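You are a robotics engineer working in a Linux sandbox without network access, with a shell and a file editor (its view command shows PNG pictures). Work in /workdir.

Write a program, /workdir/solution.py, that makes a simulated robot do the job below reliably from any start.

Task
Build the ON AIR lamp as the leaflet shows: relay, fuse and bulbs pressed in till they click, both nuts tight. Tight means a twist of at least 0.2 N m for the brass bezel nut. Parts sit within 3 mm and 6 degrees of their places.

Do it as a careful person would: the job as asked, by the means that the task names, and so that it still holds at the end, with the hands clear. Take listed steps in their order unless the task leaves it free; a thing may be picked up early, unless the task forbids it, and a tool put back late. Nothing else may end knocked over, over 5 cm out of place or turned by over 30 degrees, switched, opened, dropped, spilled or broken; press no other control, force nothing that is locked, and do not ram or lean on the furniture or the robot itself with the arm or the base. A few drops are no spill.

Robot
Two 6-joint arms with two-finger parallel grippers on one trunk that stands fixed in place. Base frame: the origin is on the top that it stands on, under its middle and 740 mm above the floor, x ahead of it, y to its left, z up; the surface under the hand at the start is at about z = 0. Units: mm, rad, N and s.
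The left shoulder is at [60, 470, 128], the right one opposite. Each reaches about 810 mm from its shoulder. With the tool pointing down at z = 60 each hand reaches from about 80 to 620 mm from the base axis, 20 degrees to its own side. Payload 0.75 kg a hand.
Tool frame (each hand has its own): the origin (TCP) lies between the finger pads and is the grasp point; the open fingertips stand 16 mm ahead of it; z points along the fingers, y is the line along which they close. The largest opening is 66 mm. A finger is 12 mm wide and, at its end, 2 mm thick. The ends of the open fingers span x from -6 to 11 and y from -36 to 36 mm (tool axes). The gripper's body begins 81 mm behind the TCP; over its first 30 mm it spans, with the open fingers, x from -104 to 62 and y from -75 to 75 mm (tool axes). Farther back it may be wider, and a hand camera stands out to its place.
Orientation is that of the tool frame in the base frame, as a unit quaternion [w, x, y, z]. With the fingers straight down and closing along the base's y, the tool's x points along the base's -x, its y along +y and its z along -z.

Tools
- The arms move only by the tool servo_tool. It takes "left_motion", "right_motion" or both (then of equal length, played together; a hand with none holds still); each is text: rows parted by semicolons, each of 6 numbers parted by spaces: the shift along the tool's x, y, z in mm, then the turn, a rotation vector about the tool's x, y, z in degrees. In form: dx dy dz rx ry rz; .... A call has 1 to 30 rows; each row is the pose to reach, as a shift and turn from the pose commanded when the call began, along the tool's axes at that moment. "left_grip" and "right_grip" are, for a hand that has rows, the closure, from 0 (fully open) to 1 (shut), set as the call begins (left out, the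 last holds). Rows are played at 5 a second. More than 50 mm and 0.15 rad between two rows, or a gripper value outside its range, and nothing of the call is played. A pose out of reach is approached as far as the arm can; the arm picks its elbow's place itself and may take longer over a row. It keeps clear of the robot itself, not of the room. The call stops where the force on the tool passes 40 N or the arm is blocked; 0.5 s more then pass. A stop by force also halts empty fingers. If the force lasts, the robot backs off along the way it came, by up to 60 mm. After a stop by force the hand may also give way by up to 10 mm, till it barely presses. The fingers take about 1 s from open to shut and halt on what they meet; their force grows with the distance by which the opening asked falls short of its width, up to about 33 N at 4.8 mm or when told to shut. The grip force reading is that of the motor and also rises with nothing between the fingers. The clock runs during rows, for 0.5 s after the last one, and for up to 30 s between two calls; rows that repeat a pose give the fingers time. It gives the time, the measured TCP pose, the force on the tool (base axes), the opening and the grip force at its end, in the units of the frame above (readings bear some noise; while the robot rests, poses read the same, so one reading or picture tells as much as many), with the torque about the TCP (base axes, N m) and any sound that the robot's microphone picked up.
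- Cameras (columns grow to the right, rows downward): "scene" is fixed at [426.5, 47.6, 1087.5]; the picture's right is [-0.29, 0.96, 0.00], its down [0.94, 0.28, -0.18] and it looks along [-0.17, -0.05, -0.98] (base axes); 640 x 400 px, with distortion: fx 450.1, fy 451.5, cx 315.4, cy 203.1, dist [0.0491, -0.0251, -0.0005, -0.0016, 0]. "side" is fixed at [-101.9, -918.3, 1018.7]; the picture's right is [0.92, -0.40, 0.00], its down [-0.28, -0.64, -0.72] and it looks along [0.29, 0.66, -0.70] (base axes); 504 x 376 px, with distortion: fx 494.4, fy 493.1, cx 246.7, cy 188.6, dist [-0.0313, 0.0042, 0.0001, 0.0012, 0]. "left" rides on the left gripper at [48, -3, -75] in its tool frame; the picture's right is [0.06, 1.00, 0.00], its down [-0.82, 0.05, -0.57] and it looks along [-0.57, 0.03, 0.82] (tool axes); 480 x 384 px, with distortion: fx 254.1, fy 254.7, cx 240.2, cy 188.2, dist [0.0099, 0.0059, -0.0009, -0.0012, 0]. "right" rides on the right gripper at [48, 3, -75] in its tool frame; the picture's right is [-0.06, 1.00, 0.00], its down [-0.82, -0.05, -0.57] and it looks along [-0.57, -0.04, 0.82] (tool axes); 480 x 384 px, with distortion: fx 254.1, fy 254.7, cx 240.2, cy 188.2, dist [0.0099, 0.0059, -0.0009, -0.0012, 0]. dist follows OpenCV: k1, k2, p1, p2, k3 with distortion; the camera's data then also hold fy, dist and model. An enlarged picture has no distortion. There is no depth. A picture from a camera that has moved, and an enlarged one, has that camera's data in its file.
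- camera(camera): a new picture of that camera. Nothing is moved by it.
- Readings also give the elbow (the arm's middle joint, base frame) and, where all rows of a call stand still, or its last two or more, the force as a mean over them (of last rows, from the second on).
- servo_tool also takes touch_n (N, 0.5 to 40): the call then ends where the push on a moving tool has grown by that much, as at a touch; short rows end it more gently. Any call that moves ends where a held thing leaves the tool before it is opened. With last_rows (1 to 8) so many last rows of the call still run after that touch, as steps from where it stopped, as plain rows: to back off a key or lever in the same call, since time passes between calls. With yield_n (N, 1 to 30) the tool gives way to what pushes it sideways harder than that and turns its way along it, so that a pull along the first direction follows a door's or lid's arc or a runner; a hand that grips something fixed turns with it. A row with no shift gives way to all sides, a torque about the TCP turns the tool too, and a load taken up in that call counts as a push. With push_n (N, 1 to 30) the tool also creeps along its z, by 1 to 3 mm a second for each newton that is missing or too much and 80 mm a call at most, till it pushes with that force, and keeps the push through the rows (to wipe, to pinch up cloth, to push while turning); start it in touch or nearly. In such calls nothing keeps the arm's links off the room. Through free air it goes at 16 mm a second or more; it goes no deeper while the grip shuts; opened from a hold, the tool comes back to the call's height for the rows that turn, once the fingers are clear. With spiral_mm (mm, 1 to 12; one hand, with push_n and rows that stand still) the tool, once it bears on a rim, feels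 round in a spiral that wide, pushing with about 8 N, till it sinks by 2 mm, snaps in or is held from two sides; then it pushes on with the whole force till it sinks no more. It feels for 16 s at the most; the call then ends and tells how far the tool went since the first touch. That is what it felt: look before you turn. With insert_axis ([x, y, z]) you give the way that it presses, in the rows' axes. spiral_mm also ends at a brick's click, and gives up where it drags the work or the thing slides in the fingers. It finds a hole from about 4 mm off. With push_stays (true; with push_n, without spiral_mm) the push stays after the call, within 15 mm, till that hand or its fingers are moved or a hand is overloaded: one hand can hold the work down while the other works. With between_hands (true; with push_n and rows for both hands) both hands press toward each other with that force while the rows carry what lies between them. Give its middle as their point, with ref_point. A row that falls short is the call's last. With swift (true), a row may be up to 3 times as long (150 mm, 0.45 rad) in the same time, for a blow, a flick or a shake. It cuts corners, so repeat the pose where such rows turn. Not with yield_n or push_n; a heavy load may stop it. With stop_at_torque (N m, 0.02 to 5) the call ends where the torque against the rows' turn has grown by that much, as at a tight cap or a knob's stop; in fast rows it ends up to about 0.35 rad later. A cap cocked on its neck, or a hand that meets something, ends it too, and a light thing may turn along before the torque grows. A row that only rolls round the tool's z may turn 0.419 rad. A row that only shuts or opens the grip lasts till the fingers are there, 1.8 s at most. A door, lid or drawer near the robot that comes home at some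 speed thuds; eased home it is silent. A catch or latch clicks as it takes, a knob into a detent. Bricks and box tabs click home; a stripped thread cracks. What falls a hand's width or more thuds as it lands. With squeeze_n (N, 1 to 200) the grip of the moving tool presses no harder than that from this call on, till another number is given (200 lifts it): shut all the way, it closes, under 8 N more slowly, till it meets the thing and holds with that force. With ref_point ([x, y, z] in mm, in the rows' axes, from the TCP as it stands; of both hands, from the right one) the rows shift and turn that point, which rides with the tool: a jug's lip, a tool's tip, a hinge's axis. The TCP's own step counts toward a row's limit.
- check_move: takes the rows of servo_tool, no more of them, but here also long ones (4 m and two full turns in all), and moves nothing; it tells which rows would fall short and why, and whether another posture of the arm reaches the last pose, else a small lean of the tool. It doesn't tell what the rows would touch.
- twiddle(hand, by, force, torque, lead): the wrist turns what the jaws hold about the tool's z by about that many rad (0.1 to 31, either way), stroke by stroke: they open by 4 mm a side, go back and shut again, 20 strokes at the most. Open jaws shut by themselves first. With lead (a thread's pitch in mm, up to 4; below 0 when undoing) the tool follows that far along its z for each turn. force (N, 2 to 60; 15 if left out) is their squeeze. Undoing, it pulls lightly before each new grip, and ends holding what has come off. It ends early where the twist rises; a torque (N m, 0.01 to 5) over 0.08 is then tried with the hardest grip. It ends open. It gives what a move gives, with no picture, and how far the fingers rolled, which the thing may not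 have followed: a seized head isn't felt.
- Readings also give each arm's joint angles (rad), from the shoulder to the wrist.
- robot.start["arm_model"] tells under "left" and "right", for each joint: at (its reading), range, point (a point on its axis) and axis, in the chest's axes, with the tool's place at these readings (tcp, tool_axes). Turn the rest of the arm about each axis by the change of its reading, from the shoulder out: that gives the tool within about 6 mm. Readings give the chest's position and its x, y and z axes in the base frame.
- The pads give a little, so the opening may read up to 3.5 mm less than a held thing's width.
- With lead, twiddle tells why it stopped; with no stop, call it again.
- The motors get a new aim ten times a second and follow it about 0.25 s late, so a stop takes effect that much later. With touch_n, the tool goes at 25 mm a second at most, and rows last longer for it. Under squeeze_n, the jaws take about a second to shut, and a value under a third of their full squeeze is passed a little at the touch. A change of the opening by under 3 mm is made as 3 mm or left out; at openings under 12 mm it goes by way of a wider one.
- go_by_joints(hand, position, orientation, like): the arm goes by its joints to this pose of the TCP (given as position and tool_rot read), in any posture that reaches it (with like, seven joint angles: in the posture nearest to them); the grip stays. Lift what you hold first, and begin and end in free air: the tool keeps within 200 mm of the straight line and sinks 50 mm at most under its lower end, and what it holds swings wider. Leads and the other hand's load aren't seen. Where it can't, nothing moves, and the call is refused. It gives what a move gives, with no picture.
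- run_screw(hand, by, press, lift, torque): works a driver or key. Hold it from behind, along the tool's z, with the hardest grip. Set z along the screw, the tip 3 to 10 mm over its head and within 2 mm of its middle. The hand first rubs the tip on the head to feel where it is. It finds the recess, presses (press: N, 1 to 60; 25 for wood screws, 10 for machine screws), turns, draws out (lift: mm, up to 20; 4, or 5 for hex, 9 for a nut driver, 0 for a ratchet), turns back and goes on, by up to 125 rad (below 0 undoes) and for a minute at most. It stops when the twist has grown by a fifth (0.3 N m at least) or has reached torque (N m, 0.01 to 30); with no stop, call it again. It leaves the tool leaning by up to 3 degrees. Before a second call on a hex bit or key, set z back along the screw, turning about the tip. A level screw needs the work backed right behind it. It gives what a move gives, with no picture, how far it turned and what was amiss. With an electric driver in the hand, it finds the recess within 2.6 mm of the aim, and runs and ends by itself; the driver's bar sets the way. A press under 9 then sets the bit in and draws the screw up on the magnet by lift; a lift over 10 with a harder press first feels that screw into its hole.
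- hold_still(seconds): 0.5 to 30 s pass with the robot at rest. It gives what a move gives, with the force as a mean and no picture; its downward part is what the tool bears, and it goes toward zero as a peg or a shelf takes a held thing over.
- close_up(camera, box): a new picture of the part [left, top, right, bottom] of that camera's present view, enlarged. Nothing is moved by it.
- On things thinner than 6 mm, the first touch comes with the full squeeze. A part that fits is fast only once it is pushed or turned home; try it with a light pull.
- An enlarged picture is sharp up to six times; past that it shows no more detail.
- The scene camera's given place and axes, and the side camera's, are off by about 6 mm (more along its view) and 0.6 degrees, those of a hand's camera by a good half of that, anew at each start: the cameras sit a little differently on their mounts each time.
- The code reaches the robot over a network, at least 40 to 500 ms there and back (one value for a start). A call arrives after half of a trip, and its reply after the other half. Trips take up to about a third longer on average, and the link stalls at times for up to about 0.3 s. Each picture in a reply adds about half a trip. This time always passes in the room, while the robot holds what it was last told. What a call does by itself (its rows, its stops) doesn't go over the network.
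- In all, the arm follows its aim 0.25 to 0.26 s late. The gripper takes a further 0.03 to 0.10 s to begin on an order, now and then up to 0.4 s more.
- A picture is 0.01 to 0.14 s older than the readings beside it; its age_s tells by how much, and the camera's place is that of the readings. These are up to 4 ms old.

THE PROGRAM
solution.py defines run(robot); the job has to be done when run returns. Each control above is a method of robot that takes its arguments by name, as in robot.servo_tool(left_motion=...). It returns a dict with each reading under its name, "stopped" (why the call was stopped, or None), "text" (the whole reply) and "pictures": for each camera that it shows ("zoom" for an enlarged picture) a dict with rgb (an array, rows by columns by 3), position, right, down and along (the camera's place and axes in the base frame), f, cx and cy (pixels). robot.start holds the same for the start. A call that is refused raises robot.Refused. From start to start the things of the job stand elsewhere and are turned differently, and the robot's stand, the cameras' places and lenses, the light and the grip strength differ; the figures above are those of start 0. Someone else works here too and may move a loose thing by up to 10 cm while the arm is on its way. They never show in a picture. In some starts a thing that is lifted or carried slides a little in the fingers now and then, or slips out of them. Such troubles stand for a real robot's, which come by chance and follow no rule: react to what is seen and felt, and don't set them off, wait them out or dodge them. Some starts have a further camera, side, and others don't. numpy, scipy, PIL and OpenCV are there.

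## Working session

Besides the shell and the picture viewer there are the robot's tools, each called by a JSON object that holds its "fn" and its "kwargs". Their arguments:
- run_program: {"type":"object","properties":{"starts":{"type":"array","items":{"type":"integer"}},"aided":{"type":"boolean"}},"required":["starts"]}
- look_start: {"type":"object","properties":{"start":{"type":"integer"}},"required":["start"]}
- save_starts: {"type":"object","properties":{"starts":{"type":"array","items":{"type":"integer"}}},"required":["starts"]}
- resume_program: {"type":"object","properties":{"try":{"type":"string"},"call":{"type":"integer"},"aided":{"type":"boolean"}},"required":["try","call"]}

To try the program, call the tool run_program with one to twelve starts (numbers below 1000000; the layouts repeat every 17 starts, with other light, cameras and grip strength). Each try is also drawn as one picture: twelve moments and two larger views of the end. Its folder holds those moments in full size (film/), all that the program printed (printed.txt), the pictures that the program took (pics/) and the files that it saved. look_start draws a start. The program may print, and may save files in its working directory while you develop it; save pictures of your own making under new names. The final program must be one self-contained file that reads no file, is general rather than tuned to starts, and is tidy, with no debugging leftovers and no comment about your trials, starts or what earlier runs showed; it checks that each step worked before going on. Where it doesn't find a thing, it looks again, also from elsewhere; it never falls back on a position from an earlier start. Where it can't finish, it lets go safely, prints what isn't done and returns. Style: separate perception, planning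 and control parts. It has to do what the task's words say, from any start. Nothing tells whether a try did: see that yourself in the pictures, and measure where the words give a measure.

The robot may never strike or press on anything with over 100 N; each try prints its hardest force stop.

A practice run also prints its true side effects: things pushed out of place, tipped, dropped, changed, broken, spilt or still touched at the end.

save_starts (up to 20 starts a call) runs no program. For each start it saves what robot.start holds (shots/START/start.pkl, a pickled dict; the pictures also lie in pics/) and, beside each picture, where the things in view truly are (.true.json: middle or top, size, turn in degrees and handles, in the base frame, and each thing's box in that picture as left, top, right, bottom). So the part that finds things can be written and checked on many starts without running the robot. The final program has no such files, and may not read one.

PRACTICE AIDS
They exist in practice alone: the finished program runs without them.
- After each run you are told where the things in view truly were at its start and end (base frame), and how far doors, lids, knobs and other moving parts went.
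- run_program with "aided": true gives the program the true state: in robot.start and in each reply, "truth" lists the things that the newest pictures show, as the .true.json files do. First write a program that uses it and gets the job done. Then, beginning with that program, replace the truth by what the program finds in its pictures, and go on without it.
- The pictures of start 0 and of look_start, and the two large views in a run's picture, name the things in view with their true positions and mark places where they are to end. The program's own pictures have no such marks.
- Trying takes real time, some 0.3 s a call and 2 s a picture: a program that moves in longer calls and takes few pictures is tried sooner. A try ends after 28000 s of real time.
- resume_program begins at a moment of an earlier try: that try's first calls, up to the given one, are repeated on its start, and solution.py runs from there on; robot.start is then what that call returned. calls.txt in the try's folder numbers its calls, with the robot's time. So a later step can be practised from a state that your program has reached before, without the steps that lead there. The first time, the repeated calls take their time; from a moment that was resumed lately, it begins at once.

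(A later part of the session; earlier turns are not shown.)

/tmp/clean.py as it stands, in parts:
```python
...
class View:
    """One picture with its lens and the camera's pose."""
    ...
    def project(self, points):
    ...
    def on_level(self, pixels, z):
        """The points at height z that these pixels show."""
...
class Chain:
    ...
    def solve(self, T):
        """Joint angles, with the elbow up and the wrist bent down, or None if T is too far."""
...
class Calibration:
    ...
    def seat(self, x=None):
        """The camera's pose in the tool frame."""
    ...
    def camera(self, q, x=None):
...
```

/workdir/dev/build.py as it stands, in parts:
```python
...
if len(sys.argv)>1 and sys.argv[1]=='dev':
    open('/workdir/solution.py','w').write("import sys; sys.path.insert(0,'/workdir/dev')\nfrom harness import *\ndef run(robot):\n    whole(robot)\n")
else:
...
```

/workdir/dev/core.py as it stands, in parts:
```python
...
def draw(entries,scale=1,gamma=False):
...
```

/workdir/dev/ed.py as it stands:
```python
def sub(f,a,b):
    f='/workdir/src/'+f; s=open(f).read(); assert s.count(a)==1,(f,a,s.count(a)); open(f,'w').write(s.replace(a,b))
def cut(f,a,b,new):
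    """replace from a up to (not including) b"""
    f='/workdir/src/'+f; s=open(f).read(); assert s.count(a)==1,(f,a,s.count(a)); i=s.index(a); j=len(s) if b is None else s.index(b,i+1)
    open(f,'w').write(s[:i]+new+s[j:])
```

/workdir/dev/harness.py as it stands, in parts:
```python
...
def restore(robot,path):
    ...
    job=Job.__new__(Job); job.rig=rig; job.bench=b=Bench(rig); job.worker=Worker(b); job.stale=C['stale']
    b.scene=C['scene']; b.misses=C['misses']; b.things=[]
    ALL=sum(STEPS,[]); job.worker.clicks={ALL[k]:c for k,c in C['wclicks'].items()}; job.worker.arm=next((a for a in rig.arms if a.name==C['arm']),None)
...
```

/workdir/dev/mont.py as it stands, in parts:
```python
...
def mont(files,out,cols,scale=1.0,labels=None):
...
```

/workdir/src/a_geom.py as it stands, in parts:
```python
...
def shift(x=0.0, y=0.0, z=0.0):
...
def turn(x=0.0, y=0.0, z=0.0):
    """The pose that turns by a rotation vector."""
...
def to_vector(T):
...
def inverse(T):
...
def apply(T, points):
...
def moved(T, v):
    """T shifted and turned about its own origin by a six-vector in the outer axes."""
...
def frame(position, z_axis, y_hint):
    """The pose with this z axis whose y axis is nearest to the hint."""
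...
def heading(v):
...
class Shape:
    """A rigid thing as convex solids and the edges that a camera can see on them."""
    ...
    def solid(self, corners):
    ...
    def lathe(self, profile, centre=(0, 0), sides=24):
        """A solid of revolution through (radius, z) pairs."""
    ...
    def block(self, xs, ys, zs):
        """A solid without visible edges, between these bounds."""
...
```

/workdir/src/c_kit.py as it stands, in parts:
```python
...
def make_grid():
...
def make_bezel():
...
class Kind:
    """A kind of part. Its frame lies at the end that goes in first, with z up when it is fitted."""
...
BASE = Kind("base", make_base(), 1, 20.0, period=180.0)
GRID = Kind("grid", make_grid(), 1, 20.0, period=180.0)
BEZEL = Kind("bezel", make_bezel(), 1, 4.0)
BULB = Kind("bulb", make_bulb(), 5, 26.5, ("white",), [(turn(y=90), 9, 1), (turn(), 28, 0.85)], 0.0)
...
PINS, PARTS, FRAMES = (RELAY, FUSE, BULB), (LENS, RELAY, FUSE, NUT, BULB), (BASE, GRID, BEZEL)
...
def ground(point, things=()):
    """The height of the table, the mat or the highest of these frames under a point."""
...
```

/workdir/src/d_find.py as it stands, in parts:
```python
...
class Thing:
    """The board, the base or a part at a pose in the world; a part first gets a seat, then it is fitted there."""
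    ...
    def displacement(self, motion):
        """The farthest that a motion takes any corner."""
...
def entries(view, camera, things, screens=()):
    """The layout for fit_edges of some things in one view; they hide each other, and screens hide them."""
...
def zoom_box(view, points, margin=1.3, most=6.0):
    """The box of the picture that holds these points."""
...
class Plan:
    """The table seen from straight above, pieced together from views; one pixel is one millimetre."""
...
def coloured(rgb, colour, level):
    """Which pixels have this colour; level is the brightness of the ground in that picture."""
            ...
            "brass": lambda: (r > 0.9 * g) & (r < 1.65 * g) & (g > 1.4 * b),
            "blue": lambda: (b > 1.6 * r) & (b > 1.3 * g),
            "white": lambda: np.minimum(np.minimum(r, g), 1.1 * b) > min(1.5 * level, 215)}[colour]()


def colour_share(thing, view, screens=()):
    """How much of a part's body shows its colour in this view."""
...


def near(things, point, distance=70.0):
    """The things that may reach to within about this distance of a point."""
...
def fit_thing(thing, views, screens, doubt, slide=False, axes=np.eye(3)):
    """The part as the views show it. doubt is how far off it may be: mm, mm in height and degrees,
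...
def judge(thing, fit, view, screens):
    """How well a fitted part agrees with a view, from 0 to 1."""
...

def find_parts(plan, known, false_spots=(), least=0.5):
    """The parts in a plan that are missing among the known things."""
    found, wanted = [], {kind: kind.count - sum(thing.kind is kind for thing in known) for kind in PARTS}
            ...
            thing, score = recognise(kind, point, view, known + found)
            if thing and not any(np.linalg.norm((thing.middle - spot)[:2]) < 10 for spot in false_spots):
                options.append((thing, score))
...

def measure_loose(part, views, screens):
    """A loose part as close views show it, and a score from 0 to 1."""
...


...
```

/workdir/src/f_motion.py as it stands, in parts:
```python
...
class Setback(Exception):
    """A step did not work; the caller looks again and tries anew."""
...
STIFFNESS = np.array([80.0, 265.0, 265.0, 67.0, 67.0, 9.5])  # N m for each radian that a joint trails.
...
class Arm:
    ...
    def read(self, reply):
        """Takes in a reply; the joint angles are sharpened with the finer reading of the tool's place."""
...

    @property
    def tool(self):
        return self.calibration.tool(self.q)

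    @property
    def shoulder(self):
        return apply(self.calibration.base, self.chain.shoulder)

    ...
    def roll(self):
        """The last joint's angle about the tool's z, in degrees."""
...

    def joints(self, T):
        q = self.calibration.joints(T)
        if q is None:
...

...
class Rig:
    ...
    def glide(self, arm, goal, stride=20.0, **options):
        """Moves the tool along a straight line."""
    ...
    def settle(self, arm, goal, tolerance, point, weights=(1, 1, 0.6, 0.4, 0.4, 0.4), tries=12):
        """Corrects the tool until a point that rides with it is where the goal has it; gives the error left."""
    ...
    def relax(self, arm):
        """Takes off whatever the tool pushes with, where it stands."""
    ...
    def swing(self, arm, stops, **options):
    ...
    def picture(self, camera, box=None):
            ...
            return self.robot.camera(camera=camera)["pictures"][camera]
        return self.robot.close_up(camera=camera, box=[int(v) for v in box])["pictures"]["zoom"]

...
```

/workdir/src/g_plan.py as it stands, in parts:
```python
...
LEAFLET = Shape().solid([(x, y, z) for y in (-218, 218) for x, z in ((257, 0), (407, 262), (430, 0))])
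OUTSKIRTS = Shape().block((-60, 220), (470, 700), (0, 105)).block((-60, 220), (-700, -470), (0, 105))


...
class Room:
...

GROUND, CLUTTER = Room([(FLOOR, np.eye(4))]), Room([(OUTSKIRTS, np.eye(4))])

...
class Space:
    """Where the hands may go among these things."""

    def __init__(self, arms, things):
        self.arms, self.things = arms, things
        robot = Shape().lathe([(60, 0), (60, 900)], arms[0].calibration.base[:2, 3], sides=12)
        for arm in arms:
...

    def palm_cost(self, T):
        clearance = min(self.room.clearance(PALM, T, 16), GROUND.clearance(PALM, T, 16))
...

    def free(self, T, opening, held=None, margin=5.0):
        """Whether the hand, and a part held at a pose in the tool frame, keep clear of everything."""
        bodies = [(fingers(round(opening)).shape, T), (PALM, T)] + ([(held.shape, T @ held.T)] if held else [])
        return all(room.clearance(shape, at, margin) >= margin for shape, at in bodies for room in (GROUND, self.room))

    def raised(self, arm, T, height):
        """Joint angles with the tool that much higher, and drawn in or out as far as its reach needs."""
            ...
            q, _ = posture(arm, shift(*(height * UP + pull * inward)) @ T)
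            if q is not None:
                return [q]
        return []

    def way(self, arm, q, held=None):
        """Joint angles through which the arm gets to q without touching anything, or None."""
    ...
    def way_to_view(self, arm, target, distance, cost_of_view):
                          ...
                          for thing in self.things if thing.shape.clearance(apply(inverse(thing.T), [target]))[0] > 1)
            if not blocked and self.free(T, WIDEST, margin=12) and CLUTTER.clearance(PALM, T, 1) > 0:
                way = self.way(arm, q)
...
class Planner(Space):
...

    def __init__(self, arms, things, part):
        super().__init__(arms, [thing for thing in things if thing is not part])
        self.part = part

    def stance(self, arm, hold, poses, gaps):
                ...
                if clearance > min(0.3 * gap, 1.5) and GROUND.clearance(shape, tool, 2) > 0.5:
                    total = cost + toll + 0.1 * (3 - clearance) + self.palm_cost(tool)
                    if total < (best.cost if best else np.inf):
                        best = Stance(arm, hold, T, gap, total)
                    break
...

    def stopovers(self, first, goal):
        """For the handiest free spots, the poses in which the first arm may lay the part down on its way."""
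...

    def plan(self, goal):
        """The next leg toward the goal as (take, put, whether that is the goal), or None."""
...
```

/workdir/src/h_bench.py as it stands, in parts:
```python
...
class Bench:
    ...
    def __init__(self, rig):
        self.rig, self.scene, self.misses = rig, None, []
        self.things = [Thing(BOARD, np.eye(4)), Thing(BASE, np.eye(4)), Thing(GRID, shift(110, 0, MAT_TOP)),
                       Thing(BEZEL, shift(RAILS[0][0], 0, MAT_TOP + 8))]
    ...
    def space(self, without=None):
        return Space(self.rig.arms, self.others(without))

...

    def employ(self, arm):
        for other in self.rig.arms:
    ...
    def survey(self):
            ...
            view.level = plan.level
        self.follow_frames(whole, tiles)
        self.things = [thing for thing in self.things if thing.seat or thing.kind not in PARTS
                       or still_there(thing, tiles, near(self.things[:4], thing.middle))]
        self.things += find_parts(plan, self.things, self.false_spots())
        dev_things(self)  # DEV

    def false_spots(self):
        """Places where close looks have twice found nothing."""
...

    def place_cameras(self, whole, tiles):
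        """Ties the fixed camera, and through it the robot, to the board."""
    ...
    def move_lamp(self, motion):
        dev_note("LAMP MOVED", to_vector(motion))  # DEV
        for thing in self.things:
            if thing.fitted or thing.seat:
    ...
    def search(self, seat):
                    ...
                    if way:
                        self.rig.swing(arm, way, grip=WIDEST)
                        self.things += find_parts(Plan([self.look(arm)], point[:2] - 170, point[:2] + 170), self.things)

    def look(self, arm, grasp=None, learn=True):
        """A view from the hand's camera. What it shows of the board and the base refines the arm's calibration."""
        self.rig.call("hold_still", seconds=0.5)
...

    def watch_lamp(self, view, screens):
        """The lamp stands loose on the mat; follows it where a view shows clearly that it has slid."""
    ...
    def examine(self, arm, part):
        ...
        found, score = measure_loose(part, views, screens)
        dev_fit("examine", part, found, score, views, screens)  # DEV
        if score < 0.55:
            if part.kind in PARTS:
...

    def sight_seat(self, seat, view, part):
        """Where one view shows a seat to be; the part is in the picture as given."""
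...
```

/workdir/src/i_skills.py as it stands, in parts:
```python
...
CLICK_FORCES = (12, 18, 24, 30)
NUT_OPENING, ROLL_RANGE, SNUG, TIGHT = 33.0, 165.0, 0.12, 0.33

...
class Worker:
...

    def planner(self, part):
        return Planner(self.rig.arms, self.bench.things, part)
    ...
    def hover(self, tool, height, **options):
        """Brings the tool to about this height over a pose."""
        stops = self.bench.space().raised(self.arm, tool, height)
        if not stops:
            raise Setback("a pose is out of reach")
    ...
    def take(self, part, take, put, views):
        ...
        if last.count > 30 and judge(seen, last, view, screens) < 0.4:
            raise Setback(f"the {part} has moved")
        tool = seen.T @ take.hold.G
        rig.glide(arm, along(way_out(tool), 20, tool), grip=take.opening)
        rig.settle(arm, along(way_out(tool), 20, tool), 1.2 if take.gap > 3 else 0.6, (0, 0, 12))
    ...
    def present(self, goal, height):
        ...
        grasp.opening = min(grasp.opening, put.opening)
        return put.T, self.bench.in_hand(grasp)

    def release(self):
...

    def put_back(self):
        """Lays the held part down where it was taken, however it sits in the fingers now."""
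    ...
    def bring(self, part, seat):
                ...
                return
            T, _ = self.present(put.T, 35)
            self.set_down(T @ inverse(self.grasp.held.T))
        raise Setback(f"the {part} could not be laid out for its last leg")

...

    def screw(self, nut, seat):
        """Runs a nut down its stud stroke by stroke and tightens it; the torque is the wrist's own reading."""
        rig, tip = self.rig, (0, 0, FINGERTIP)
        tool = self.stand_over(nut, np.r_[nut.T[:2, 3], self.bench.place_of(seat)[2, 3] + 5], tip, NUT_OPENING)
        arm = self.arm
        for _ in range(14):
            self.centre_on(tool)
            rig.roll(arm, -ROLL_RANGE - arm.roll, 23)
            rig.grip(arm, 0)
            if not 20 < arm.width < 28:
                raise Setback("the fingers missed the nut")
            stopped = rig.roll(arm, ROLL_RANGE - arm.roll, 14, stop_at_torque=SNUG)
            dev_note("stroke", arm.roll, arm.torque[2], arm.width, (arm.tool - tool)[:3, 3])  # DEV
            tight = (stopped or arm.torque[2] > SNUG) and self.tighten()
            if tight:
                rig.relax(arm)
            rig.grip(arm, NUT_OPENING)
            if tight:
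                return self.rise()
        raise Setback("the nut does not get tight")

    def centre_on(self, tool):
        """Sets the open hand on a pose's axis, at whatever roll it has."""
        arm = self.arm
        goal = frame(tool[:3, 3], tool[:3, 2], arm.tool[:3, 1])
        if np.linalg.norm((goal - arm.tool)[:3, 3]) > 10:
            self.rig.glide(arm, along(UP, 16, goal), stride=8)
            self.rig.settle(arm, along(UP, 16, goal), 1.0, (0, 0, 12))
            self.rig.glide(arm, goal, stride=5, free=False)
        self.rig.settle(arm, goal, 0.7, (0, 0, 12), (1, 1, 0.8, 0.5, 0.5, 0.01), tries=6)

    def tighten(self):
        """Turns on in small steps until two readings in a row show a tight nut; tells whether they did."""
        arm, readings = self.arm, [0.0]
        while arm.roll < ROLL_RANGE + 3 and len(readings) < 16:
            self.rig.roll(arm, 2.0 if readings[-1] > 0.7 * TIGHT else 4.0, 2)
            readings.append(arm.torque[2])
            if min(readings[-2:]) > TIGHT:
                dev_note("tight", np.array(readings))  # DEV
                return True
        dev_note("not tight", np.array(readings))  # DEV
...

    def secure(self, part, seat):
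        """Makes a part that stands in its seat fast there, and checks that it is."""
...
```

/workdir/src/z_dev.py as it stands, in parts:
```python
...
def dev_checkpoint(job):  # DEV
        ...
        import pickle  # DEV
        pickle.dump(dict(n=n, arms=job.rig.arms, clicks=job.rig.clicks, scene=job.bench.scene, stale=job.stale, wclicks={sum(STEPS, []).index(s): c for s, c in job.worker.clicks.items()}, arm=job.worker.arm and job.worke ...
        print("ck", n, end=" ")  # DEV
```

```bash
cd /workdir; sed -n '/^def zoom_box/,/def spots/p' src/d_find.py; grep -n zoom_box src/*.py; cat runs/030_start*/printed.txt | grep -E "#[0-9]+ " | awk '{k=$2" "$3; if($2=="in")k="inhand "$4; for(i=1;i<=NF;i++) if($i=="score"){s=$(i+1)}; n[k]++; if(!(k in m)||s<m[k])m[k]=s; t[k]+=s; if(s<0.65)l[k]++} END{for(k in n) printf "%s n=%d min=%.2f mean=%.2f low=%d\n",k,n[k],m[k],t[k]/n[k],l[k]}' | sort
```

```text
def zoom_box(view, points, margin=1.3, most=6.0):
    """The box of the picture that holds these points."""
    pixels = view.project(points)
    low, high = pixels.min(0), pixels.max(0)
    size = view.size * np.clip(margin * ((high - low) / view.size).max(), 1 / most, 1)
    corner = np.clip((low + high - size) / 2, 0, view.size - size)
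    return np.r_[corner, corner + size]


class Plan:
    """The table seen from straight above, pieced together from views; one pixel is one millimetre."""

    def __init__(self, views, low, high, z=18.0):
        self.views, self.low, self.z = views, np.array(low, float), z
        grid = np.stack(np.meshgrid(np.arange(low[0], high[0]), np.arange(low[1], high[1]), [z], indexing="ij"), -1)
        points, shape = grid.reshape(-1, 3), grid.shape[:2]
        self.rgb, self.source = np.zeros(shape + (3,), np.uint8), np.full(shape, -1)
        inset = np.zeros(shape)
        for k, view in enumerate(views):
            pixels = view.project(points).reshape(shape + (2,))
            depth = np.minimum(pixels, view.size - 1 - pixels).min(-1)
            better = depth > inset
            self.rgb[better] = view.sample(pixels, view.rgb)[better]
            self.source[better], inset[better] = k, depth[better]
        self.level = float(np.median(self.rgb[self.source >= 0][:, 1])) if (self.source >= 0).any() else 1.0

    def spots(self, kind):
src/d_find.py:99:def zoom_box(view, points, margin=1.3, most=6.0):
examine bezel n=4 min=0.97 mean=0.98 low=0
examine bulb n=35 min=0.11 mean=0.75 low=6
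examine fuse n=8 min=0.00 mean=0.71 low=1
examine grid n=5 min=0.99 mean=0.99 low=0
examine lens n=21 min=0.83 mean=0.90 low=0
examine nut n=8 min=0.86 mean=0.89 low=0
examine relay n=9 min=0.69 mean=0.91 low=0
hover bezel n=4 min=0.95 mean=0.96 low=0
hover bulb n=28 min=0.54 mean=0.80 low=2
hover fuse n=7 min=0.55 mean=0.69 low=2
hover grid n=5 min=0.99 mean=0.99 low=0
hover lens n=21 min=0.78 mean=0.91 low=0
hover nut n=8 min=0.78 mean=0.84 low=0
hover relay n=9 min=0.85 mean=0.91 low=0
inhand bezel n=12 min=0.75 mean=0.90 low=0
inhand bulb n=56 min=0.67 mean=0.84 low=0
inhand fuse n=12 min=0.62 mean=0.82 low=1
inhand grid n=12 min=0.98 mean=0.99 low=0
inhand lens n=62 min=0.51 mean=0.85 low=5
inhand nut n=24 min=0.70 mean=0.92 low=0
inhand relay n=18 min=0.70 mean=0.90 low=0
inspect bezel n=4 min=0.94 mean=0.97 low=0
inspect bulb n=24 min=0.76 mean=0.84 low=0
inspect fuse n=5 min=0.62 mean=0.74 low=1
inspect grid n=4 min=0.98 mean=0.99 low=0
inspect lens n=20 min=0.82 mean=0.93 low=0
inspect nut n=20 min=0.77 mean=0.90 low=0
inspect relay n=6 min=0.92 mean=0.94 low=0
```

```bash
cd /workdir; cat > /tmp/e.py <<'E'
import sys; sys.path.insert(0,'/workdir/dev')
from ed import *
# perception
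cut('d_find.py','def zoom_box(','class Plan:','')
sub('d_find.py','''            "blue": lambda''','''            "teal": lambda: (g > 1.4 * r) & (b > 1.55 * r) & (b < 1.4 * g),
            "blue": lambda''')
sub('d_find.py','''def colour_share(thing''','''def find_heaps(view):
    """The cloth that lies about on the table, as convex heaps."""
    mask = cv2.morphologyEx(coloured(view.rgb, "teal", view.level).astype(np.uint8), cv2.MORPH_OPEN, np.ones((3, 3)))
    mask, heaps = cv2.morphologyEx(mask, cv2.MORPH_CLOSE, np.ones((7, 7))), []
    for contour in cv2.findContours(mask, cv2.RETR_EXTERNAL, cv2.CHAIN_APPROX_SIMPLE)[0]:
        if cv2.contourArea(contour) > 300:
            outline = view.on_level(cv2.convexHull(contour)[:, 0], 20.0)[:, :2]
            middle = (outline.min(0) + outline.max(0)) / 2
            if not ground(middle) and (np.abs(middle) < (350, 750)).all():
                heaps.append(Shape().solid([(*(middle + share * (corner - middle)), z) for corner in outline
                                            for share, z in ((1, 0), (1, 45), (0.6, 85))]))
    return heaps


def colour_share(thing''')
sub('d_find.py','''def find_parts(plan, known, false_spots=(), least=0.5):
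    """The parts in a plan that are missing among the known things."""''','''def find_parts(plan, known, unlikely, least=0.5):
    """The parts in a plan that are missing among the known things; unlikely tells which places to pass over."""''')
sub('d_find.py','''if thing and not any(np.linalg.norm((thing.middle - spot)[:2]) < 10 for spot in false_spots):''','''if thing and not unlikely(thing.middle):''')
sub('d_find.py','''def measure_loose(part''','''def has_left(thing, view, screens):
    """Whether a close view shows clearly that a loose thing is no longer where it was."""
    found, fit = fit_thing(thing, [view], screens, (2.0, 2.0, 5.0 if thing.kind in PARTS else 1.0))
    DEVSTATE["left"] = (fit.count, fit.support, thing.kind.colours and colour_share(found, view, screens))  # DEV
    if thing.kind in FRAMES:
        return fit.count > 60 and fit.support < 0.55
    return fit.count > 25 and fit.support < 0.4 and colour_share(found, view, screens) < 0.15


def measure_loose(part''')
# bench
sub('h_bench.py','''        self.rig, self.scene, self.misses = rig, None, []
''','''        self.rig, self.scene, self.heaps, self.misses, self.alarms = rig, None, [], [], []
''')
sub('h_bench.py','Space(self.rig.arms, self.others(without))','Space(self.rig.arms, self.others(without), self.heaps)')
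sub('h_bench.py','''        self.follow_frames(whole, tiles)
''','''        self.heaps = find_heaps(whole)
        self.follow_frames(whole, tiles)
''')
sub('h_bench.py','find_parts(plan, self.things, self.false_spots())','find_parts(plan, self.things, self.unlikely)')
cut('h_bench.py','    def false_spots(self):','    def place_cameras','''    def unlikely(self, point):
        """Whether a place lies on a heap, or close looks have twice found nothing there."""
        return sum(np.linalg.norm((point - miss)[:2]) < 10 for miss in self.misses) > 1 \\
            or any(heap.clearance(np.array([[*point[:2], 40]]))[0] < -18 for heap in self.heaps)

''')
sub('h_bench.py','''                        self.things += find_parts(Plan([self.look(arm)], point[:2] - 170, point[:2] + 170), self.things)
''','''                        plan = Plan([self.look(arm)], point[:2] - 170, point[:2] + 170)
                        self.things += find_parts(plan, self.things, self.unlikely)
''')
sub('h_bench.py','''    def watch_lamp(self''','''    def watch_things(self, view, part, held=()):
        """Raises a setback, once for each place, where a view shows that a loose thing other than this part moved."""
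        for thing in near(self.others(part)[1:], view.T[:3, 3], 260):
            if not (thing.fitted or thing.seat or any(np.linalg.norm(thing.middle - at) < 8 for at in self.alarms)):
                screens = view.screens + list(held) + [other for other in self.others(part)[1:] if other is not thing]
                if has_left(thing, view, screens):
                    self.alarms.append(thing.middle)
                    raise Setback(f"the {thing} has been moved")

    def move_by_stud(self, seat, point):
        """The lamp was drawn by a nut's stud to this point; it turned about the other stud."""
        here, other = self.place_of(seat)[:3, 3], apply(self.things[1].T, -seat.T[:3, 3])
        self.move_lamp(shift(*point[:2]) @ turn(z=heading(point - other) - heading(here - other)) @ shift(*-here[:2]))

    def watch_lamp(self''')
sub('h_bench.py','''        self.rig.swing(arm, way, grip=WIDEST)
        return self.look(arm)
''','''        self.rig.swing(arm, way, grip=WIDEST)
        view = self.look(arm)
        self.watch_things(view, part)
        return view
''')
sub('h_bench.py','''        dev_fit("examine", part, found, score, views, screens)  # DEV
''','''        if 0.15 < score < 0.6:
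            third = self.view_of(arm, part, views)
            for pair in [[view, third] for view in views]:
                found, score, views = max((found, score, views), (*measure_loose(part, pair, screens), pair),
                                          key=lambda option: option[1])
        dev_fit("examine", part, found, score, views, screens)  # DEV
''')
sub('h_bench.py','''    def sight_seat(self''','''    def on_stud(self, arm, nut, seat):
        """Measures where a nut stands between the open fingers; the lamp has come along with it."""
        view, screens = self.look(arm, learn=False), near(self.others(nut)[2:], nut.middle)
        options = [fit_thing(nut, [view], screens, (reach, reach, 0.5, 0.3, 0.3, 0.3), reach > 2) for reach in (1.5, 4.0)]
        found, fit = max(options, key=lambda option: option[1].support + 0.05 * (option is options[0]))
        dev_fit("on stud", nut, found, judge(found, fit, view, screens), [view], screens)  # DEV
        if judge(found, fit, view, screens) < 0.45:
            raise Setback("the nut is not between the fingers")
        self.move_by_stud(seat, found.T[:3, 3])
        nut.T = shift(*found.T[:3, 3])

    def sight_seat(self''')
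sub('h_bench.py','''        dev_note("LAMP MOVED", to_vector(motion))  # DEV
''','''        if self.things[1].displacement(motion) > 2.4: dev_note("LAMP MOVED", to_vector(motion))  # DEV
''')
# planning
sub('g_plan.py','''OUTSKIRTS = Shape().block((-60, 220), (470, 700), (0, 105)).block((-60, 220), (-700, -470), (0, 105))
''','')
sub('g_plan.py','GROUND, CLUTTER = Room([(FLOOR, np.eye(4))]), Room([(OUTSKIRTS, np.eye(4))])','GROUND = Room([(FLOOR, np.eye(4))])')
sub('g_plan.py','''    """Where the hands may go among these things."""

    def __init__(self, arms, things):
        self.arms, self.things = arms, things
''','''    """Where the hands may go among these things and heaps of cloth."""

    def __init__(self, arms, things, heaps):
        self.arms, self.things, self.heaps = arms, things, heaps
        self.cloth = [Room([(heap, np.eye(4))]) for heap in heaps]
''')
cut('g_plan.py','    def palm_cost(self, T):','    def free(','''    def hand_cost(self, T, opening):
        """A cost for the palm's nearness to things, and for any part of the hand brushing cloth."""
        clearance = min(self.room.clearance(PALM, T, 16), GROUND.clearance(PALM, T, 16))
        brush = sum(12 - room.clearance(shape, T, 12) for room in self.cloth
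                    for shape in (PALM, fingers(round(opening)).shape))
        return np.inf if clearance < 5 else (16 - clearance) / 25 + brush / 14

''')
sub('g_plan.py','''        return all(room.clearance(shape, at, margin) >= margin for shape, at in bodies for room in (GROUND, self.room))
''','''        return all(room.clearance(shape, at, margin) >= margin
                   for shape, at in bodies for room in [GROUND, self.room] + self.cloth)
''')
sub('g_plan.py','''            if q is not None:
                options.append((cost + cost_of_view(camera, q), q, camera))
''','''            if q is not None:
                line = target - np.outer((20, 40, 60, 80), camera[:3, 2])
                veiled = sum(np.maximum(15 - heap.clearance(line), 0).sum() for heap in self.heaps)
                options.append((cost + cost_of_view(camera, q) + veiled / 12, q, camera))
''')
sub('g_plan.py',''' and CLUTTER.clearance(PALM, T, 1) > 0:''',''':''')
sub('g_plan.py','''    def __init__(self, arms, things, part):
        super().__init__(arms, [thing for thing in things if thing is not part])
''','''    def __init__(self, arms, things, heaps, part):
        super().__init__(arms, [thing for thing in things if thing is not part], heaps)
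''')
sub('g_plan.py','''                    total = cost + toll + 0.1 * (3 - clearance) + self.palm_cost(tool)
                    if total < (best.cost if best else np.inf):
''','''                    total = cost + toll + 0.1 * (3 - clearance) + self.hand_cost(tool, hold.width + 2 * gap)
                    if total < (best.cost if best else np.inf) and posture(arm, shift(z=26) @ tool)[0] is not None:
''')
cut('g_plan.py','    def stopovers(self, first, goal):','    def plan(self, goal):','''    def stopovers(self, first, goal, shunned=()):
        """For the handiest free spots well off the shunned points, the poses in which an arm may lay the part down."""
        part, spots, plot, yaws = self.part, [], self.part.shape, [0]
        if part.kind in PARTS:
            radius = np.linalg.norm(part.shape.cloud - (0, 0, part.kind.middle), axis=1).max()
            plot, yaws = Shape().lathe([(radius, 1), (radius, 20)], sides=8), range(0, 360, 30)

        def strain(arm, point, easy=430):
            return (max(np.linalg.norm((point - arm.shoulder)[:2]) - easy, 0) / 100) ** 2
        for x, y in itertools.product((-125, -30, 20, 75, 110, 145), range(-360, 361, 30)):
            spot = np.array([x, y, ground((x, y))])
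            if all(room.clearance(plot, shift(*spot) @ shift(z=0.5), 14) >= 14 for room in [self.room] + self.cloth) \\
                    and all(plot.clearance(np.array([point - spot]))[0] > 60 for point in shunned):
                onward = min(strain(arm, spot) + strain(arm, goal[:3, 3], 520) for arm in self.arms)
                spots.append((strain(first, spot) + onward + np.linalg.norm(spot - part.middle) / 1000
                              + 0.5 * (spot[2] == 0), tuple(spot)))
        for _, spot in sorted(spots)[:6]:
            yield [shift(*spot) @ shift(z=height) @ turn(z=yaw) @ rest @ shift(z=-part.kind.middle)
                   for rest, height, odds in part.kind.rests if odds == 1
                   for yaw in yaws if part.kind.period or not yaw or abs(rest[2, 2]) < 0.5]

    def aside(self, shunned):
        """A leg, as (take, put), that lays the part down well off these points; or None."""
        takes = self.takes(self.part.T)[:12]
        for poses in self.stopovers(takes[0].arm, self.part.T, shunned) if takes else ():
            legs = [self.leg(takes, lambda take: self.put(take.arm, take.hold, T)) for T in poses]
            _, take, put = min(legs, key=lambda leg: leg[0])
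            if take:
                return take, put
        return None

''')
sub('c_kit.py','GRID = Kind("grid", make_grid(), 1, 20.0, period=180.0)','GRID = Kind("grid", make_grid(), 1, 20.0, (), [(turn(), 20, 1)], 180.0)')
sub('c_kit.py','BEZEL = Kind("bezel", make_bezel(), 1, 4.0)','BEZEL = Kind("bezel", make_bezel(), 1, 4.0, (), [(turn(), 4, 1)])')
# skills
cut('i_skills.py','    def planner(self, part):','    def employ(self','''    def planner(self, part, without=None):
        return Planner(self.rig.arms, self.bench.others(without), self.bench.heaps, part)

    def plan(self, part, seat):
        """The next leg that takes a part toward its seat; a loose thing in the way is laid aside first."""
        goal = self.bench.place_of(seat)
        leg = self.planner(part).plan(goal)
        if leg is None:
            self.make_room(part, goal)
            leg = self.planner(part).plan(goal)
        if leg is None:
            raise Setback(f"the {part} cannot be taken where it lies")
        dev_plan(part, leg)  # DEV
        return leg

    def make_room(self, part, goal):
        """Lays aside the one loose thing, if there is one, without which a part could be brought to its goal."""
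        points = (part.middle, goal[:3, 3])
        loose = [thing for thing in self.bench.others(part)[1:] if not (thing.fitted or thing.seat)]
        for thing in dict.fromkeys(thing for reach in (25, 50, 100) for at in points for thing in near(loose, at, reach)):
            leg = self.planner(part, thing).plan(goal) and self.planner(thing).aside(points)
            if leg:
                views = self.bench.examine(self.employ(leg[0].arm), thing)
                take, put = self.planner(thing).aside(points) or leg
                dev_plan(thing, (take, put, False))  # DEV
                self.take(thing, take, put, views)
                return self.lay_down(put)

''')
sub('i_skills.py','''        stops = self.bench.space().raised(self.arm, tool, height)
''','''        space = self.bench.space()
        stops = space.raised(self.arm, tool, height) or space.raised(self.arm, tool, max(height - 20, 26))
''')
sub('i_skills.py','''            raise Setback(f"the {part} has moved")
''','''            raise Setback(f"the {part} has moved")
        bench.watch_things(view, part, [seen])
''')
sub('i_skills.py','''        return put.T, self.bench.in_hand(grasp)
''','''        view = self.bench.in_hand(grasp)
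        self.bench.watch_things(view, grasp.part, [grasp.placed])
        return put.T, view
''')
sub('i_skills.py','''            T, _ = self.present(put.T, 35)
            self.set_down(T @ inverse(self.grasp.held.T))
''','''            self.lay_down(put)
''')
sub('i_skills.py','''    def put_back(self):''','''    def lay_down(self, put):
        T, _ = self.present(put.T, 35)
        self.set_down(T @ inverse(self.grasp.held.T))

    def put_back(self):''')
cut('i_skills.py','    def screw(self, nut, seat):','    def secure(self','''    def screw(self, nut, seat):
        """Runs a nut down its stud stroke by stroke, centring on it anew each time, and tightens it."""
        rig, level = self.rig, self.bench.place_of(seat)[2, 3]
        self.stand_over(nut, np.r_[nut.T[:2, 3], level + NUT_TIPS], (0, 0, FINGERTIP), NUT_OPENING)
        arm = self.arm
        for _ in range(16):
            rig.roll(arm, -ROLL_RANGE - arm.roll, 23)
            self.centre_on(nut, seat, level + NUT_TIPS + FINGERTIP)
            rig.grip(arm, 0)
            if not self.holds_nut():
                raise Setback("the fingers missed the nut")
            t0 = arm.tool  # DEV
            stopped = rig.roll(arm, ROLL_RANGE - arm.roll, 14, stop_at_torque=SNUG)
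            dev_note("stroke", arm.roll, arm.torque[2], arm.twist, arm.width, (arm.tool - t0)[:3, 3])  # DEV
            nut.T[2, 3] = max(nut.T[2, 3] - PITCH * (arm.roll + ROLL_RANGE) / 360, level)
            tight = (stopped or arm.twist > SNUG) and self.tighten()
            rig.relax(arm)
            rig.grip(arm, NUT_OPENING)
            if tight:
                return self.rise()
        raise Setback("the nut does not get tight")

    def holds_nut(self):
        return 21 < self.arm.width < 27

    def centre_on(self, nut, seat, height):
        """Sets the open hand, at whatever roll it has, on a nut's axis with the tool at this height."""
        arm, point = self.arm, (0, 0, 12)

        def goal():
            return frame(np.r_[nut.T[:2, 3], height], -UP, arm.tool[:3, 1])
        if arm.tool[2, 3] > height + 10:
            self.bench.on_stud(arm, nut, seat)
            self.rig.glide(arm, along(UP, 16, goal()), stride=8)
            self.rig.settle(arm, along(UP, 16, goal()), 1.0, point)
            self.rig.glide(arm, goal(), stride=5, free=False)
        self.bench.on_stud(arm, nut, seat)
        error = self.rig.settle(arm, goal(), 0.6, point, (1, 1, 0.7, 0.4, 0.4, 0.01), tries=6)
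        self.rig.relax(arm)
        dev_note("centred", error, SETTLES[-1][0], (arm.tool - goal())[:3, 3])  # DEV

    def tighten(self):
        """Turns on in small steps until the twist of a tight nut is reached; tells whether it was."""
        arm, twists, readings = self.arm, [0.0], []
        while self.holds_nut() and arm.roll < ROLL_RANGE + 3 and len(twists) < 14 and twists[-1] > 0.6 * max(twists) - 0.03:
            if self.rig.roll(arm, 2.0 if twists[-1] > 0.7 * TIGHT else 4.0, 2):
                break
            twists.append(arm.twist)
            readings.append(arm.torque[2])  # DEV
            if twists[-1] > TIGHT and arm.torque[2] > 0.8 * TIGHT:
                dev_note("tight", np.array(twists), np.array(readings))  # DEV
                return True
        dev_note("not tight", np.array(twists), np.array(readings))  # DEV
        return False

''')
sub('i_skills.py','NUT_OPENING, ROLL_RANGE, SNUG, TIGHT = 33.0, 165.0, 0.12, 0.33','''NUT_OPENING, NUT_TIPS = 35.0, 5.5  # The fingertips stay this high over the nut's seat, to clear the lenses.
ROLL_RANGE, PITCH = 165.0, 1.0
SNUG, TIGHT = 0.12, 0.29  # N m''')
sub('f_motion.py','''    def joints(self, T):
        q = self.calibration.joints(T)''','''    @property
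    def twist(self):
        """The torque about the tool's z (N m) by the last joint's give, without its friction."""
        return STIFFNESS[5] * (self.chain.sense * (self.aim - self.q)[5] - self.trail.terms[5, 2])

    def joints(self, T):
        q = self.calibration.joints(T)''')
sub('z_dev.py','misses=job.bench.misses,','misses=job.bench.misses, heaps=[h.corners[0] for h in job.bench.heaps], alarms=job.bench.alarms,')
E
python /tmp/e.py; sed -i "s/b.misses=C\['misses'\];/b.misses=C['misses']; b.heaps=[Shape().solid(h) for h in C.get('heaps',[])]; b.alarms=C.get('alarms',[]);/" dev/harness.py
cat > /tmp/t1.py <<'E'
import sys; sys.path.insert(0,'/workdir/dev')
from harness import *
import json
class R: start=None; Refused=Exception
def load(f):
    d=json.load(open(f.replace('.png','.json'))); d['rgb']=cv2.imread(f)[:,:,::-1].copy(); return d
ims=[]
for run in sorted(glob.glob('/workdir/runs/029*')+glob.glob('/workdir/runs/030*')):
    job=restore(R,os.path.basename(run)+'/'+os.path.basename(sorted(glob.glob(run+'/ck*.pkl'))[0]))
    f=sorted(glob.glob(run+'/pics/*scene.png'))[1]
    v=View(load(f),job.bench.scene); hs=find_heaps(v)
    print(run[-10:],[(h.corners[0].min(0).round(),h.corners[0].max(0).round()) for h in hs])
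    im=v.rgb[:,:,::-1].copy()
    for h in hs:
        for u,w in v.project(h.cloud): cv2.circle(im,(int(u),int(w)),1,(255,0,255),-1)
    cv2.imwrite('/tmp/h%s.png'%run[-10:].replace('/',''),im); ims.append('/tmp/h%s.png'%run[-10:].replace('/',''))
os.system('python dev/mont.py view/a.png 3 0.65 '+' '.join(ims[3:]))
E
python /tmp/t1.py
```

```text
029_start1 [(array([ -48., -655.,    0.]), array([ 166., -475.,   85.]))]
029_start2 [(array([ -46., -645.,    0.]), array([ 169., -475.,   85.]))]
029_start4 [(array([ -42., -668.,    0.]), array([ 173., -473.,   85.]))]
029_start6 [(array([ -11., -590.,    0.]), array([ 167., -479.,   85.]))]
029_start7 [(array([ -41., -683.,    0.]), array([ 172., -472.,   85.]))]
029_start9 [(array([ -43., -654.,    0.]), array([ 172., -478.,   85.]))]
030_start1 [(array([ -48., -654.,    0.]), array([ 166., -475.,   85.]))]
30_start10 [(array([ -43., -651.,    0.]), array([ 169., -481.,   85.]))]
30_start11 [(array([ -45., -653.,    0.]), array([ 163., -478.,   85.]))]
30_start13 [(array([ -45., -684.,    0.]), array([ 163., -472.,   85.]))]
030_start3 [(array([ -41., -649.,    0.]), array([ 170., -479.,   85.]))]
030_start7 [(array([ -41., -683.,    0.]), array([ 172., -472.,   85.]))]
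```

View /workdir/view/a.png

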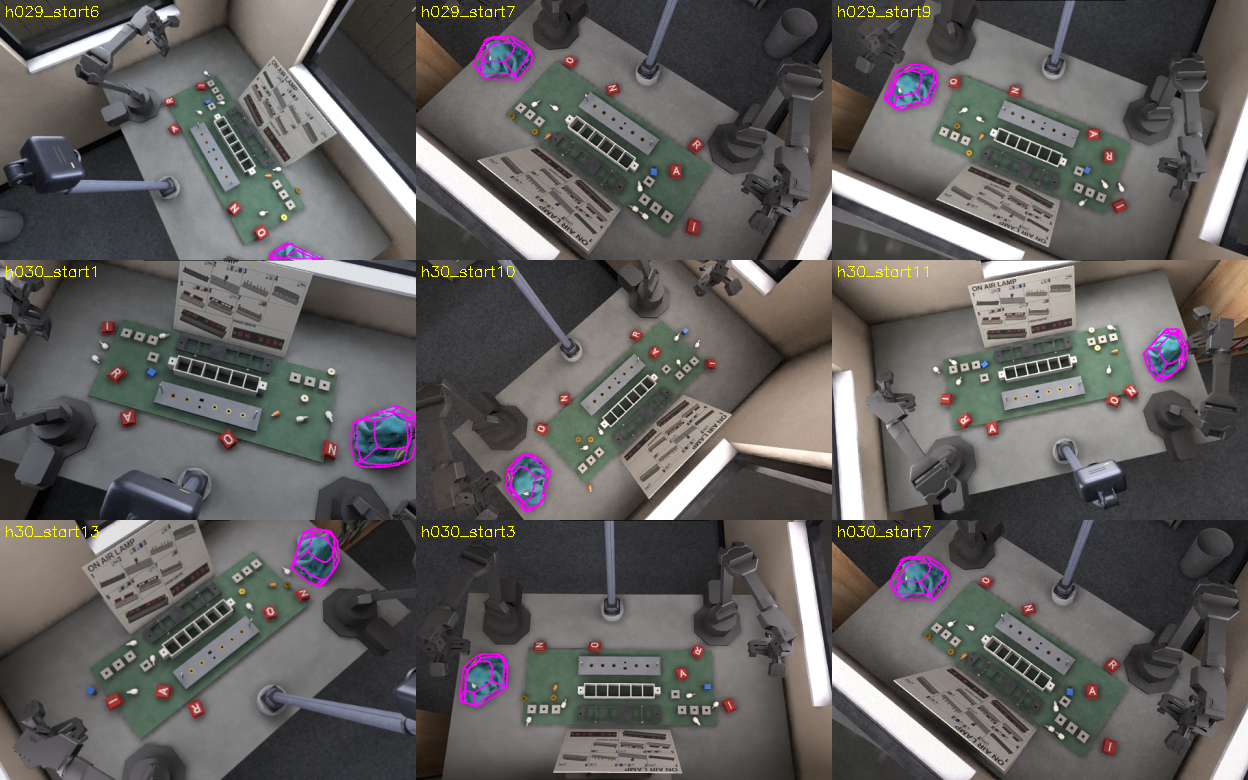

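```bash
cd /workdir; cat > /tmp/e.py <<'E'
import sys; sys.path.insert(0,'/workdir/dev')
from ed import *
cut('d_find.py','            outline = view.on_level(cv2.convexHull','    return heaps','''            low, high = (view.on_level(cv2.convexHull(contour)[:, 0], z) for z in (0.0, 55.0))
            middle = (high.min(0) + high.max(0)) / 2
            if not ground(middle) and (np.abs(middle[:2]) < (350, 750)).all():
                heaps.append(Shape().solid(np.vstack([low, high, middle + 0.65 * (high - middle) + 35 * UP])))
''')
E
python /tmp/e.py; cat > /tmp/t2.py <<'E'
import sys; sys.path.insert(0,'/workdir/dev')
from harness import *
import json
class R: start=None; Refused=Exception
def load(f):
    d=json.load(open(f.replace('.png','.json'))); d['rgb']=cv2.imread(f)[:,:,::-1].copy(); return d
n=0
for run in sys.argv[1:]:
    run='/workdir/runs/'+run
    calls=[l.split() for l in open(run+'/calls.txt') if l[0].isdigit()]
    cams=[int(c[0]) for c in calls if c[-1] in('camera','close_up')]
    pics=[f for f in sorted(glob.glob(run+'/pics/*.png'),key=lambda f:int(os.path.basename(f).split('_')[0])) if not os.path.basename(f).startswith('000')]
    assert len(cams)==len(pics),(len(cams),len(pics))
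    cks=sorted(glob.glob(run+'/ck*.pkl'))
    for a,b in zip(cks,cks[1:]):
        ja=restore(R,a[14:]); jb=restore(R,b[14:]); na,nb=int(a[-8:-4]),int(b[-8:-4])
        if ja.stale: continue
        stay=[t for t in ja.bench.things[2:] if not t.fitted and any(np.allclose(t.T,u.T) for u in jb.bench.things)]
        for c,f in zip(cams,pics):
            if na<c<=nb and ('left' in f or 'right' in f):
                arm=jb.rig.arms['right' in f]; v=View(load(f)); q=arm.chain.solve(v.given@inverse(arm.calibration.mount))
                v.T=arm.calibration.camera(q); tool=arm.calibration.tool(q)
                v.screens=[Thing(fingers(w,1.5),tool) for w in (66,40,18)]
                for t in near(stay,v.T[:3,3],260):
                    r=has_left(t,v,v.screens+[o for o in ja.bench.things[1:] if o is not t]); s=DEVSTATE['left']
                    n+=s[0]>25
                    if r: print(run[-11:],os.path.basename(f),t,t.middle.round(),np.round(s[:2],2),s[2],v.project(t.middle).round())
print(n)
E
time python /tmp/t2.py 030_start1 030_start3 030_start7 030_start10 030_start11 030_start13 029_start2 029_start4 029_start6 029_start9
```

```text
/030_start1 139_left.png lens A [-113.  239.   15.] [150.     0.22] 0.0 [[240. 139.]]
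/030_start1 159_left.png grid [110.   0.  30.] [205.     0.14] () [[408. 155.]]
/030_start1 164_right.png grid [110.   0.  30.] [81.    0.28] () [[220. 440.]]
/030_start1 169_right.png grid [110.   0.  30.] [118.     0.05] () [[1035. -457.]]
/030_start1 172_right.png grid [110.   0.  30.] [171.     0.19] () [[ 697. -108.]]
/030_start3 100_left.png bulb [159. 404.   9.] [30.   0.1] 0.0 [[487. -36.]]
/030_start3 107_left.png bulb [159. 404.   9.] [38.    0.08] 0.0 [[483. -39.]]
/030_start3 163_right.png grid [110.  -0.  30.] [161.     0.37] () [[213. -40.]]
/030_start3 178_right.png grid [110.  -0.  30.] [179.     0.42] () [[-6. 57.]]
/030_start3 184_left.png bezel [203.  -0.  19.] [100.     0.33] () [[146. 454.]]
/030_start3 193_left.png bulb [159. 404.   9.] [40.    0.38] 0.0 [[366. -33.]]
/030_start3 424_left.png bezel [203.  -0.  19.] [141.    0.5] () [[408. 102.]]
/030_start3 436_left.png bezel [203.  -0.  19.] [139.     0.32] () [[414. 102.]]
/030_start3 521_right.png bezel [203.  -0.  19.] [67.    0.36] () [[-413. -158.]]
/030_start7 179_right.png bezel [202.  -1.  17.] [217.     0.54] () [[-41. 204.]]
/030_start7 188_right.png bezel [202.  -1.  17.] [222.     0.41] () [[-39. 202.]]
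/030_start7 194_right.png grid [110.  -0.  30.] [327.     0.24] () [[-1053. -1094.]]
/030_start7 203_right.png bezel [202.  -1.  17.] [164.     0.32] () [[  48. -361.]]
/030_start7 212_right.png grid [110.  -0.  30.] [378.     0.22] () [[ -54. -151.]]
/030_start7 220_right.png bezel [202.  -1.  17.] [188.     0.53] () [[ 115. -203.]]
/030_start7 246_left.png bezel [202.  -1.  17.] [133.     0.41] () [[143. 404.]]
/030_start7 293_left.png bezel [202.  -1.  17.] [125.     0.52] () [[ 395. -274.]]
/030_start7 301_left.png bezel [202.  -1.  17.] [125.    0.5] () [[ 395. -272.]]
/030_start7 324_right.png bezel [202.  -1.  17.] [107.     0.41] () [[295. 434.]]
/030_start7 359_right.png grid [110.  -0.  30.] [213.     0.52] () [[-298.  123.]]
/030_start7 366_right.png grid [110.  -0.  30.] [204.     0.48] () [[-298.  128.]]
/030_start7 370_right.png grid [110.  -0.  30.] [480.     0.54] () [[167.  -6.]]
/030_start7 385_right.png grid [110.  -0.  30.] [267.     0.54] () [[106. 223.]]
/030_start7 479_left.png bezel [202.  -1.  17.] [213.     0.27] () [[436.  79.]]
/030_start7 507_left.png bezel [202.  -1.  17.] [89.    0.36] () [[465. 148.]]
030_start11 323_left.png bezel [204.  -0.  20.] [81.    0.37] () [[412. 191.]]
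030_start11 353_right.png lens O [ -93. -289.   15.] [65.    0.31] 0.0 [[296. 391.]]
030_start11 359_right.png lens O [ -93. -289.   15.] [66.    0.29] 0.0 [[295. 392.]]
030_start11 471_right.png grid [110.   0.  30.] [148.     0.51] () [[336. 156.]]
030_start13 113_left.png lens I [ 84. 396.  25.] [120.     0.13] 0.0 [[261. 162.]]
030_start13 273_right.png grid [110.   0.  30.] [148.     0.07] () [[ 842. -436.]]
/029_start2 166_right.png grid [110.   0.  31.] [284.     0.46] () [[ 1140. -1751.]]
/029_start2 245_right.png grid [110.   0.  31.] [112.    0.5] () [[237. 126.]]
/029_start4 112_left.png bulb [137. 284.  19.] [165.     0.01] 0.0 [[111.  42.]]
/029_start6 171_right.png bezel [203.   1.  20.] [138.     0.54] () [[-114.  180.]]
/029_start6 188_right.png grid [110.   0.  30.] [123.     0.29] () [[ 83. 133.]]
/029_start9 176_right.png bezel [203.  -0.  20.] [285.     0.53] () [[-248.  -66.]]
599
real	0m42.876s
user	0m42.156s
sys	0m0.428s
```

```bash
cd /workdir; python - <<'E'
s=open('/tmp/t2.py').read()
s=s.replace("                    if r: print(","                    if r: cv2.imwrite('/tmp/fa/%s_%s'%(run[-7:].replace('start','').replace('/',''),os.path.basename(f)),draw(entries(v,v.T,[t],v.screens+[o for o in ja.bench.things[1:] if o is not t]))[0])\n                    if 0: print(")
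open('/tmp/t2b.py','w').write(s)
E
mkdir -p /tmp/fa; python /tmp/t2b.py 030_start1 030_start3 030_start7  030_start13 029_start4; cd /tmp/fa; python /workdir/dev/mont.py /workdir/view/a.png 4 0.7 1_139* 3_107* 3_163* 3_184* 3_436* 7_194* 7_212* 7_385* 7_479* *13_113* *13_273* 4_112*
```

```text
345[ WARN:0@0.005] global loadsave.cpp:275 findDecoder imread_('1_139*'): can't open/read file: check file path/integrity
[ WARN:0@0.005] global loadsave.cpp:275 findDecoder imread_('3_107*'): can't open/read file: check file path/integrity
[ WARN:0@0.005] global loadsave.cpp:275 findDecoder imread_('3_163*'): can't open/read file: check file path/integrity
[ WARN:0@0.005] global loadsave.cpp:275 findDecoder imread_('3_184*'): can't open/read file: check file path/integrity
[ WARN:0@0.005] global loadsave.cpp:275 findDecoder imread_('3_436*'): can't open/read file: check file path/integrity
[ WARN:0@0.005] global loadsave.cpp:275 findDecoder imread_('7_194*'): can't open/read file: check file path/integrity
[ WARN:0@0.006] global loadsave.cpp:275 findDecoder imread_('7_212*'): can't open/read file: check file path/integrity
[ WARN:0@0.006] global loadsave.cpp:275 findDecoder imread_('7_385*'): can't open/read file: check file path/integrity
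[ WARN:0@0.006] global loadsave.cpp:275 findDecoder imread_('7_479*'): can't open/read file: check file path/integrity
[ WARN:0@0.013] global loadsave.cpp:275 findDecoder imread_('4_112*'): can't open/read file: check file path/integrity
Traceback (most recent call last):
  File "/workdir/dev/mont.py", line 15, in <module>
    mont(fs,out,cols,sc,[os.path.basename(f)[:-4] for f in fs])
    ~~~~^^^^^^^^^^^^^^^^^^^^^^^^^^^^^^^^^^^^^^^^^^^^^^^^^^^^^^^
  File "/workdir/dev/mont.py", line 4, in mont
    ims=[cv2.resize(i,None,fx=scale,fy=scale,interpolation=cv2.INTER_AREA if scale<1 else cv2.INTER_CUBIC) for i in ims]
         ~~~~~~~~~~^^^^^^^^^^^^^^^^^^^^^^^^^^^^^^^^^^^^^^^^^^^^^^^^^^^^^^^^^^^^^^^^^^^^^^^^^^^^^^^^^^^^^^^
cv2.error: OpenCV(4.12.0) /io/opencv/modules/imgproc/src/resize.cpp:4208: error: (-215:Assertion failed) !ssize.empty() in function 'resize'
```

View /workdir/view/a.png

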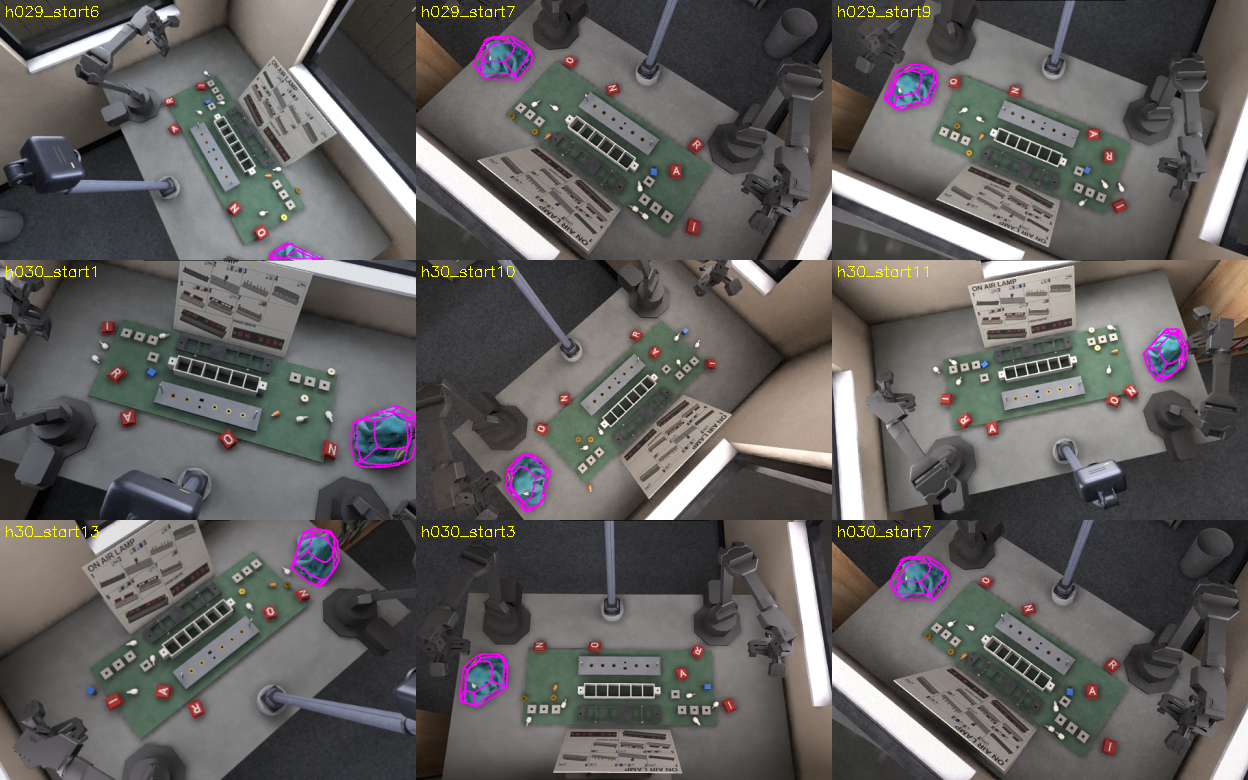

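```bash
cd /tmp/fa; python /workdir/dev/mont.py /workdir/view/a.png 4 0.7 *1_139* *3_107* *3_163* *3_184* *3_436* *7_194* *7_212* *7_385* *7_479* *13_113* *13_273* *4_112*
```

```text
(no output)
```

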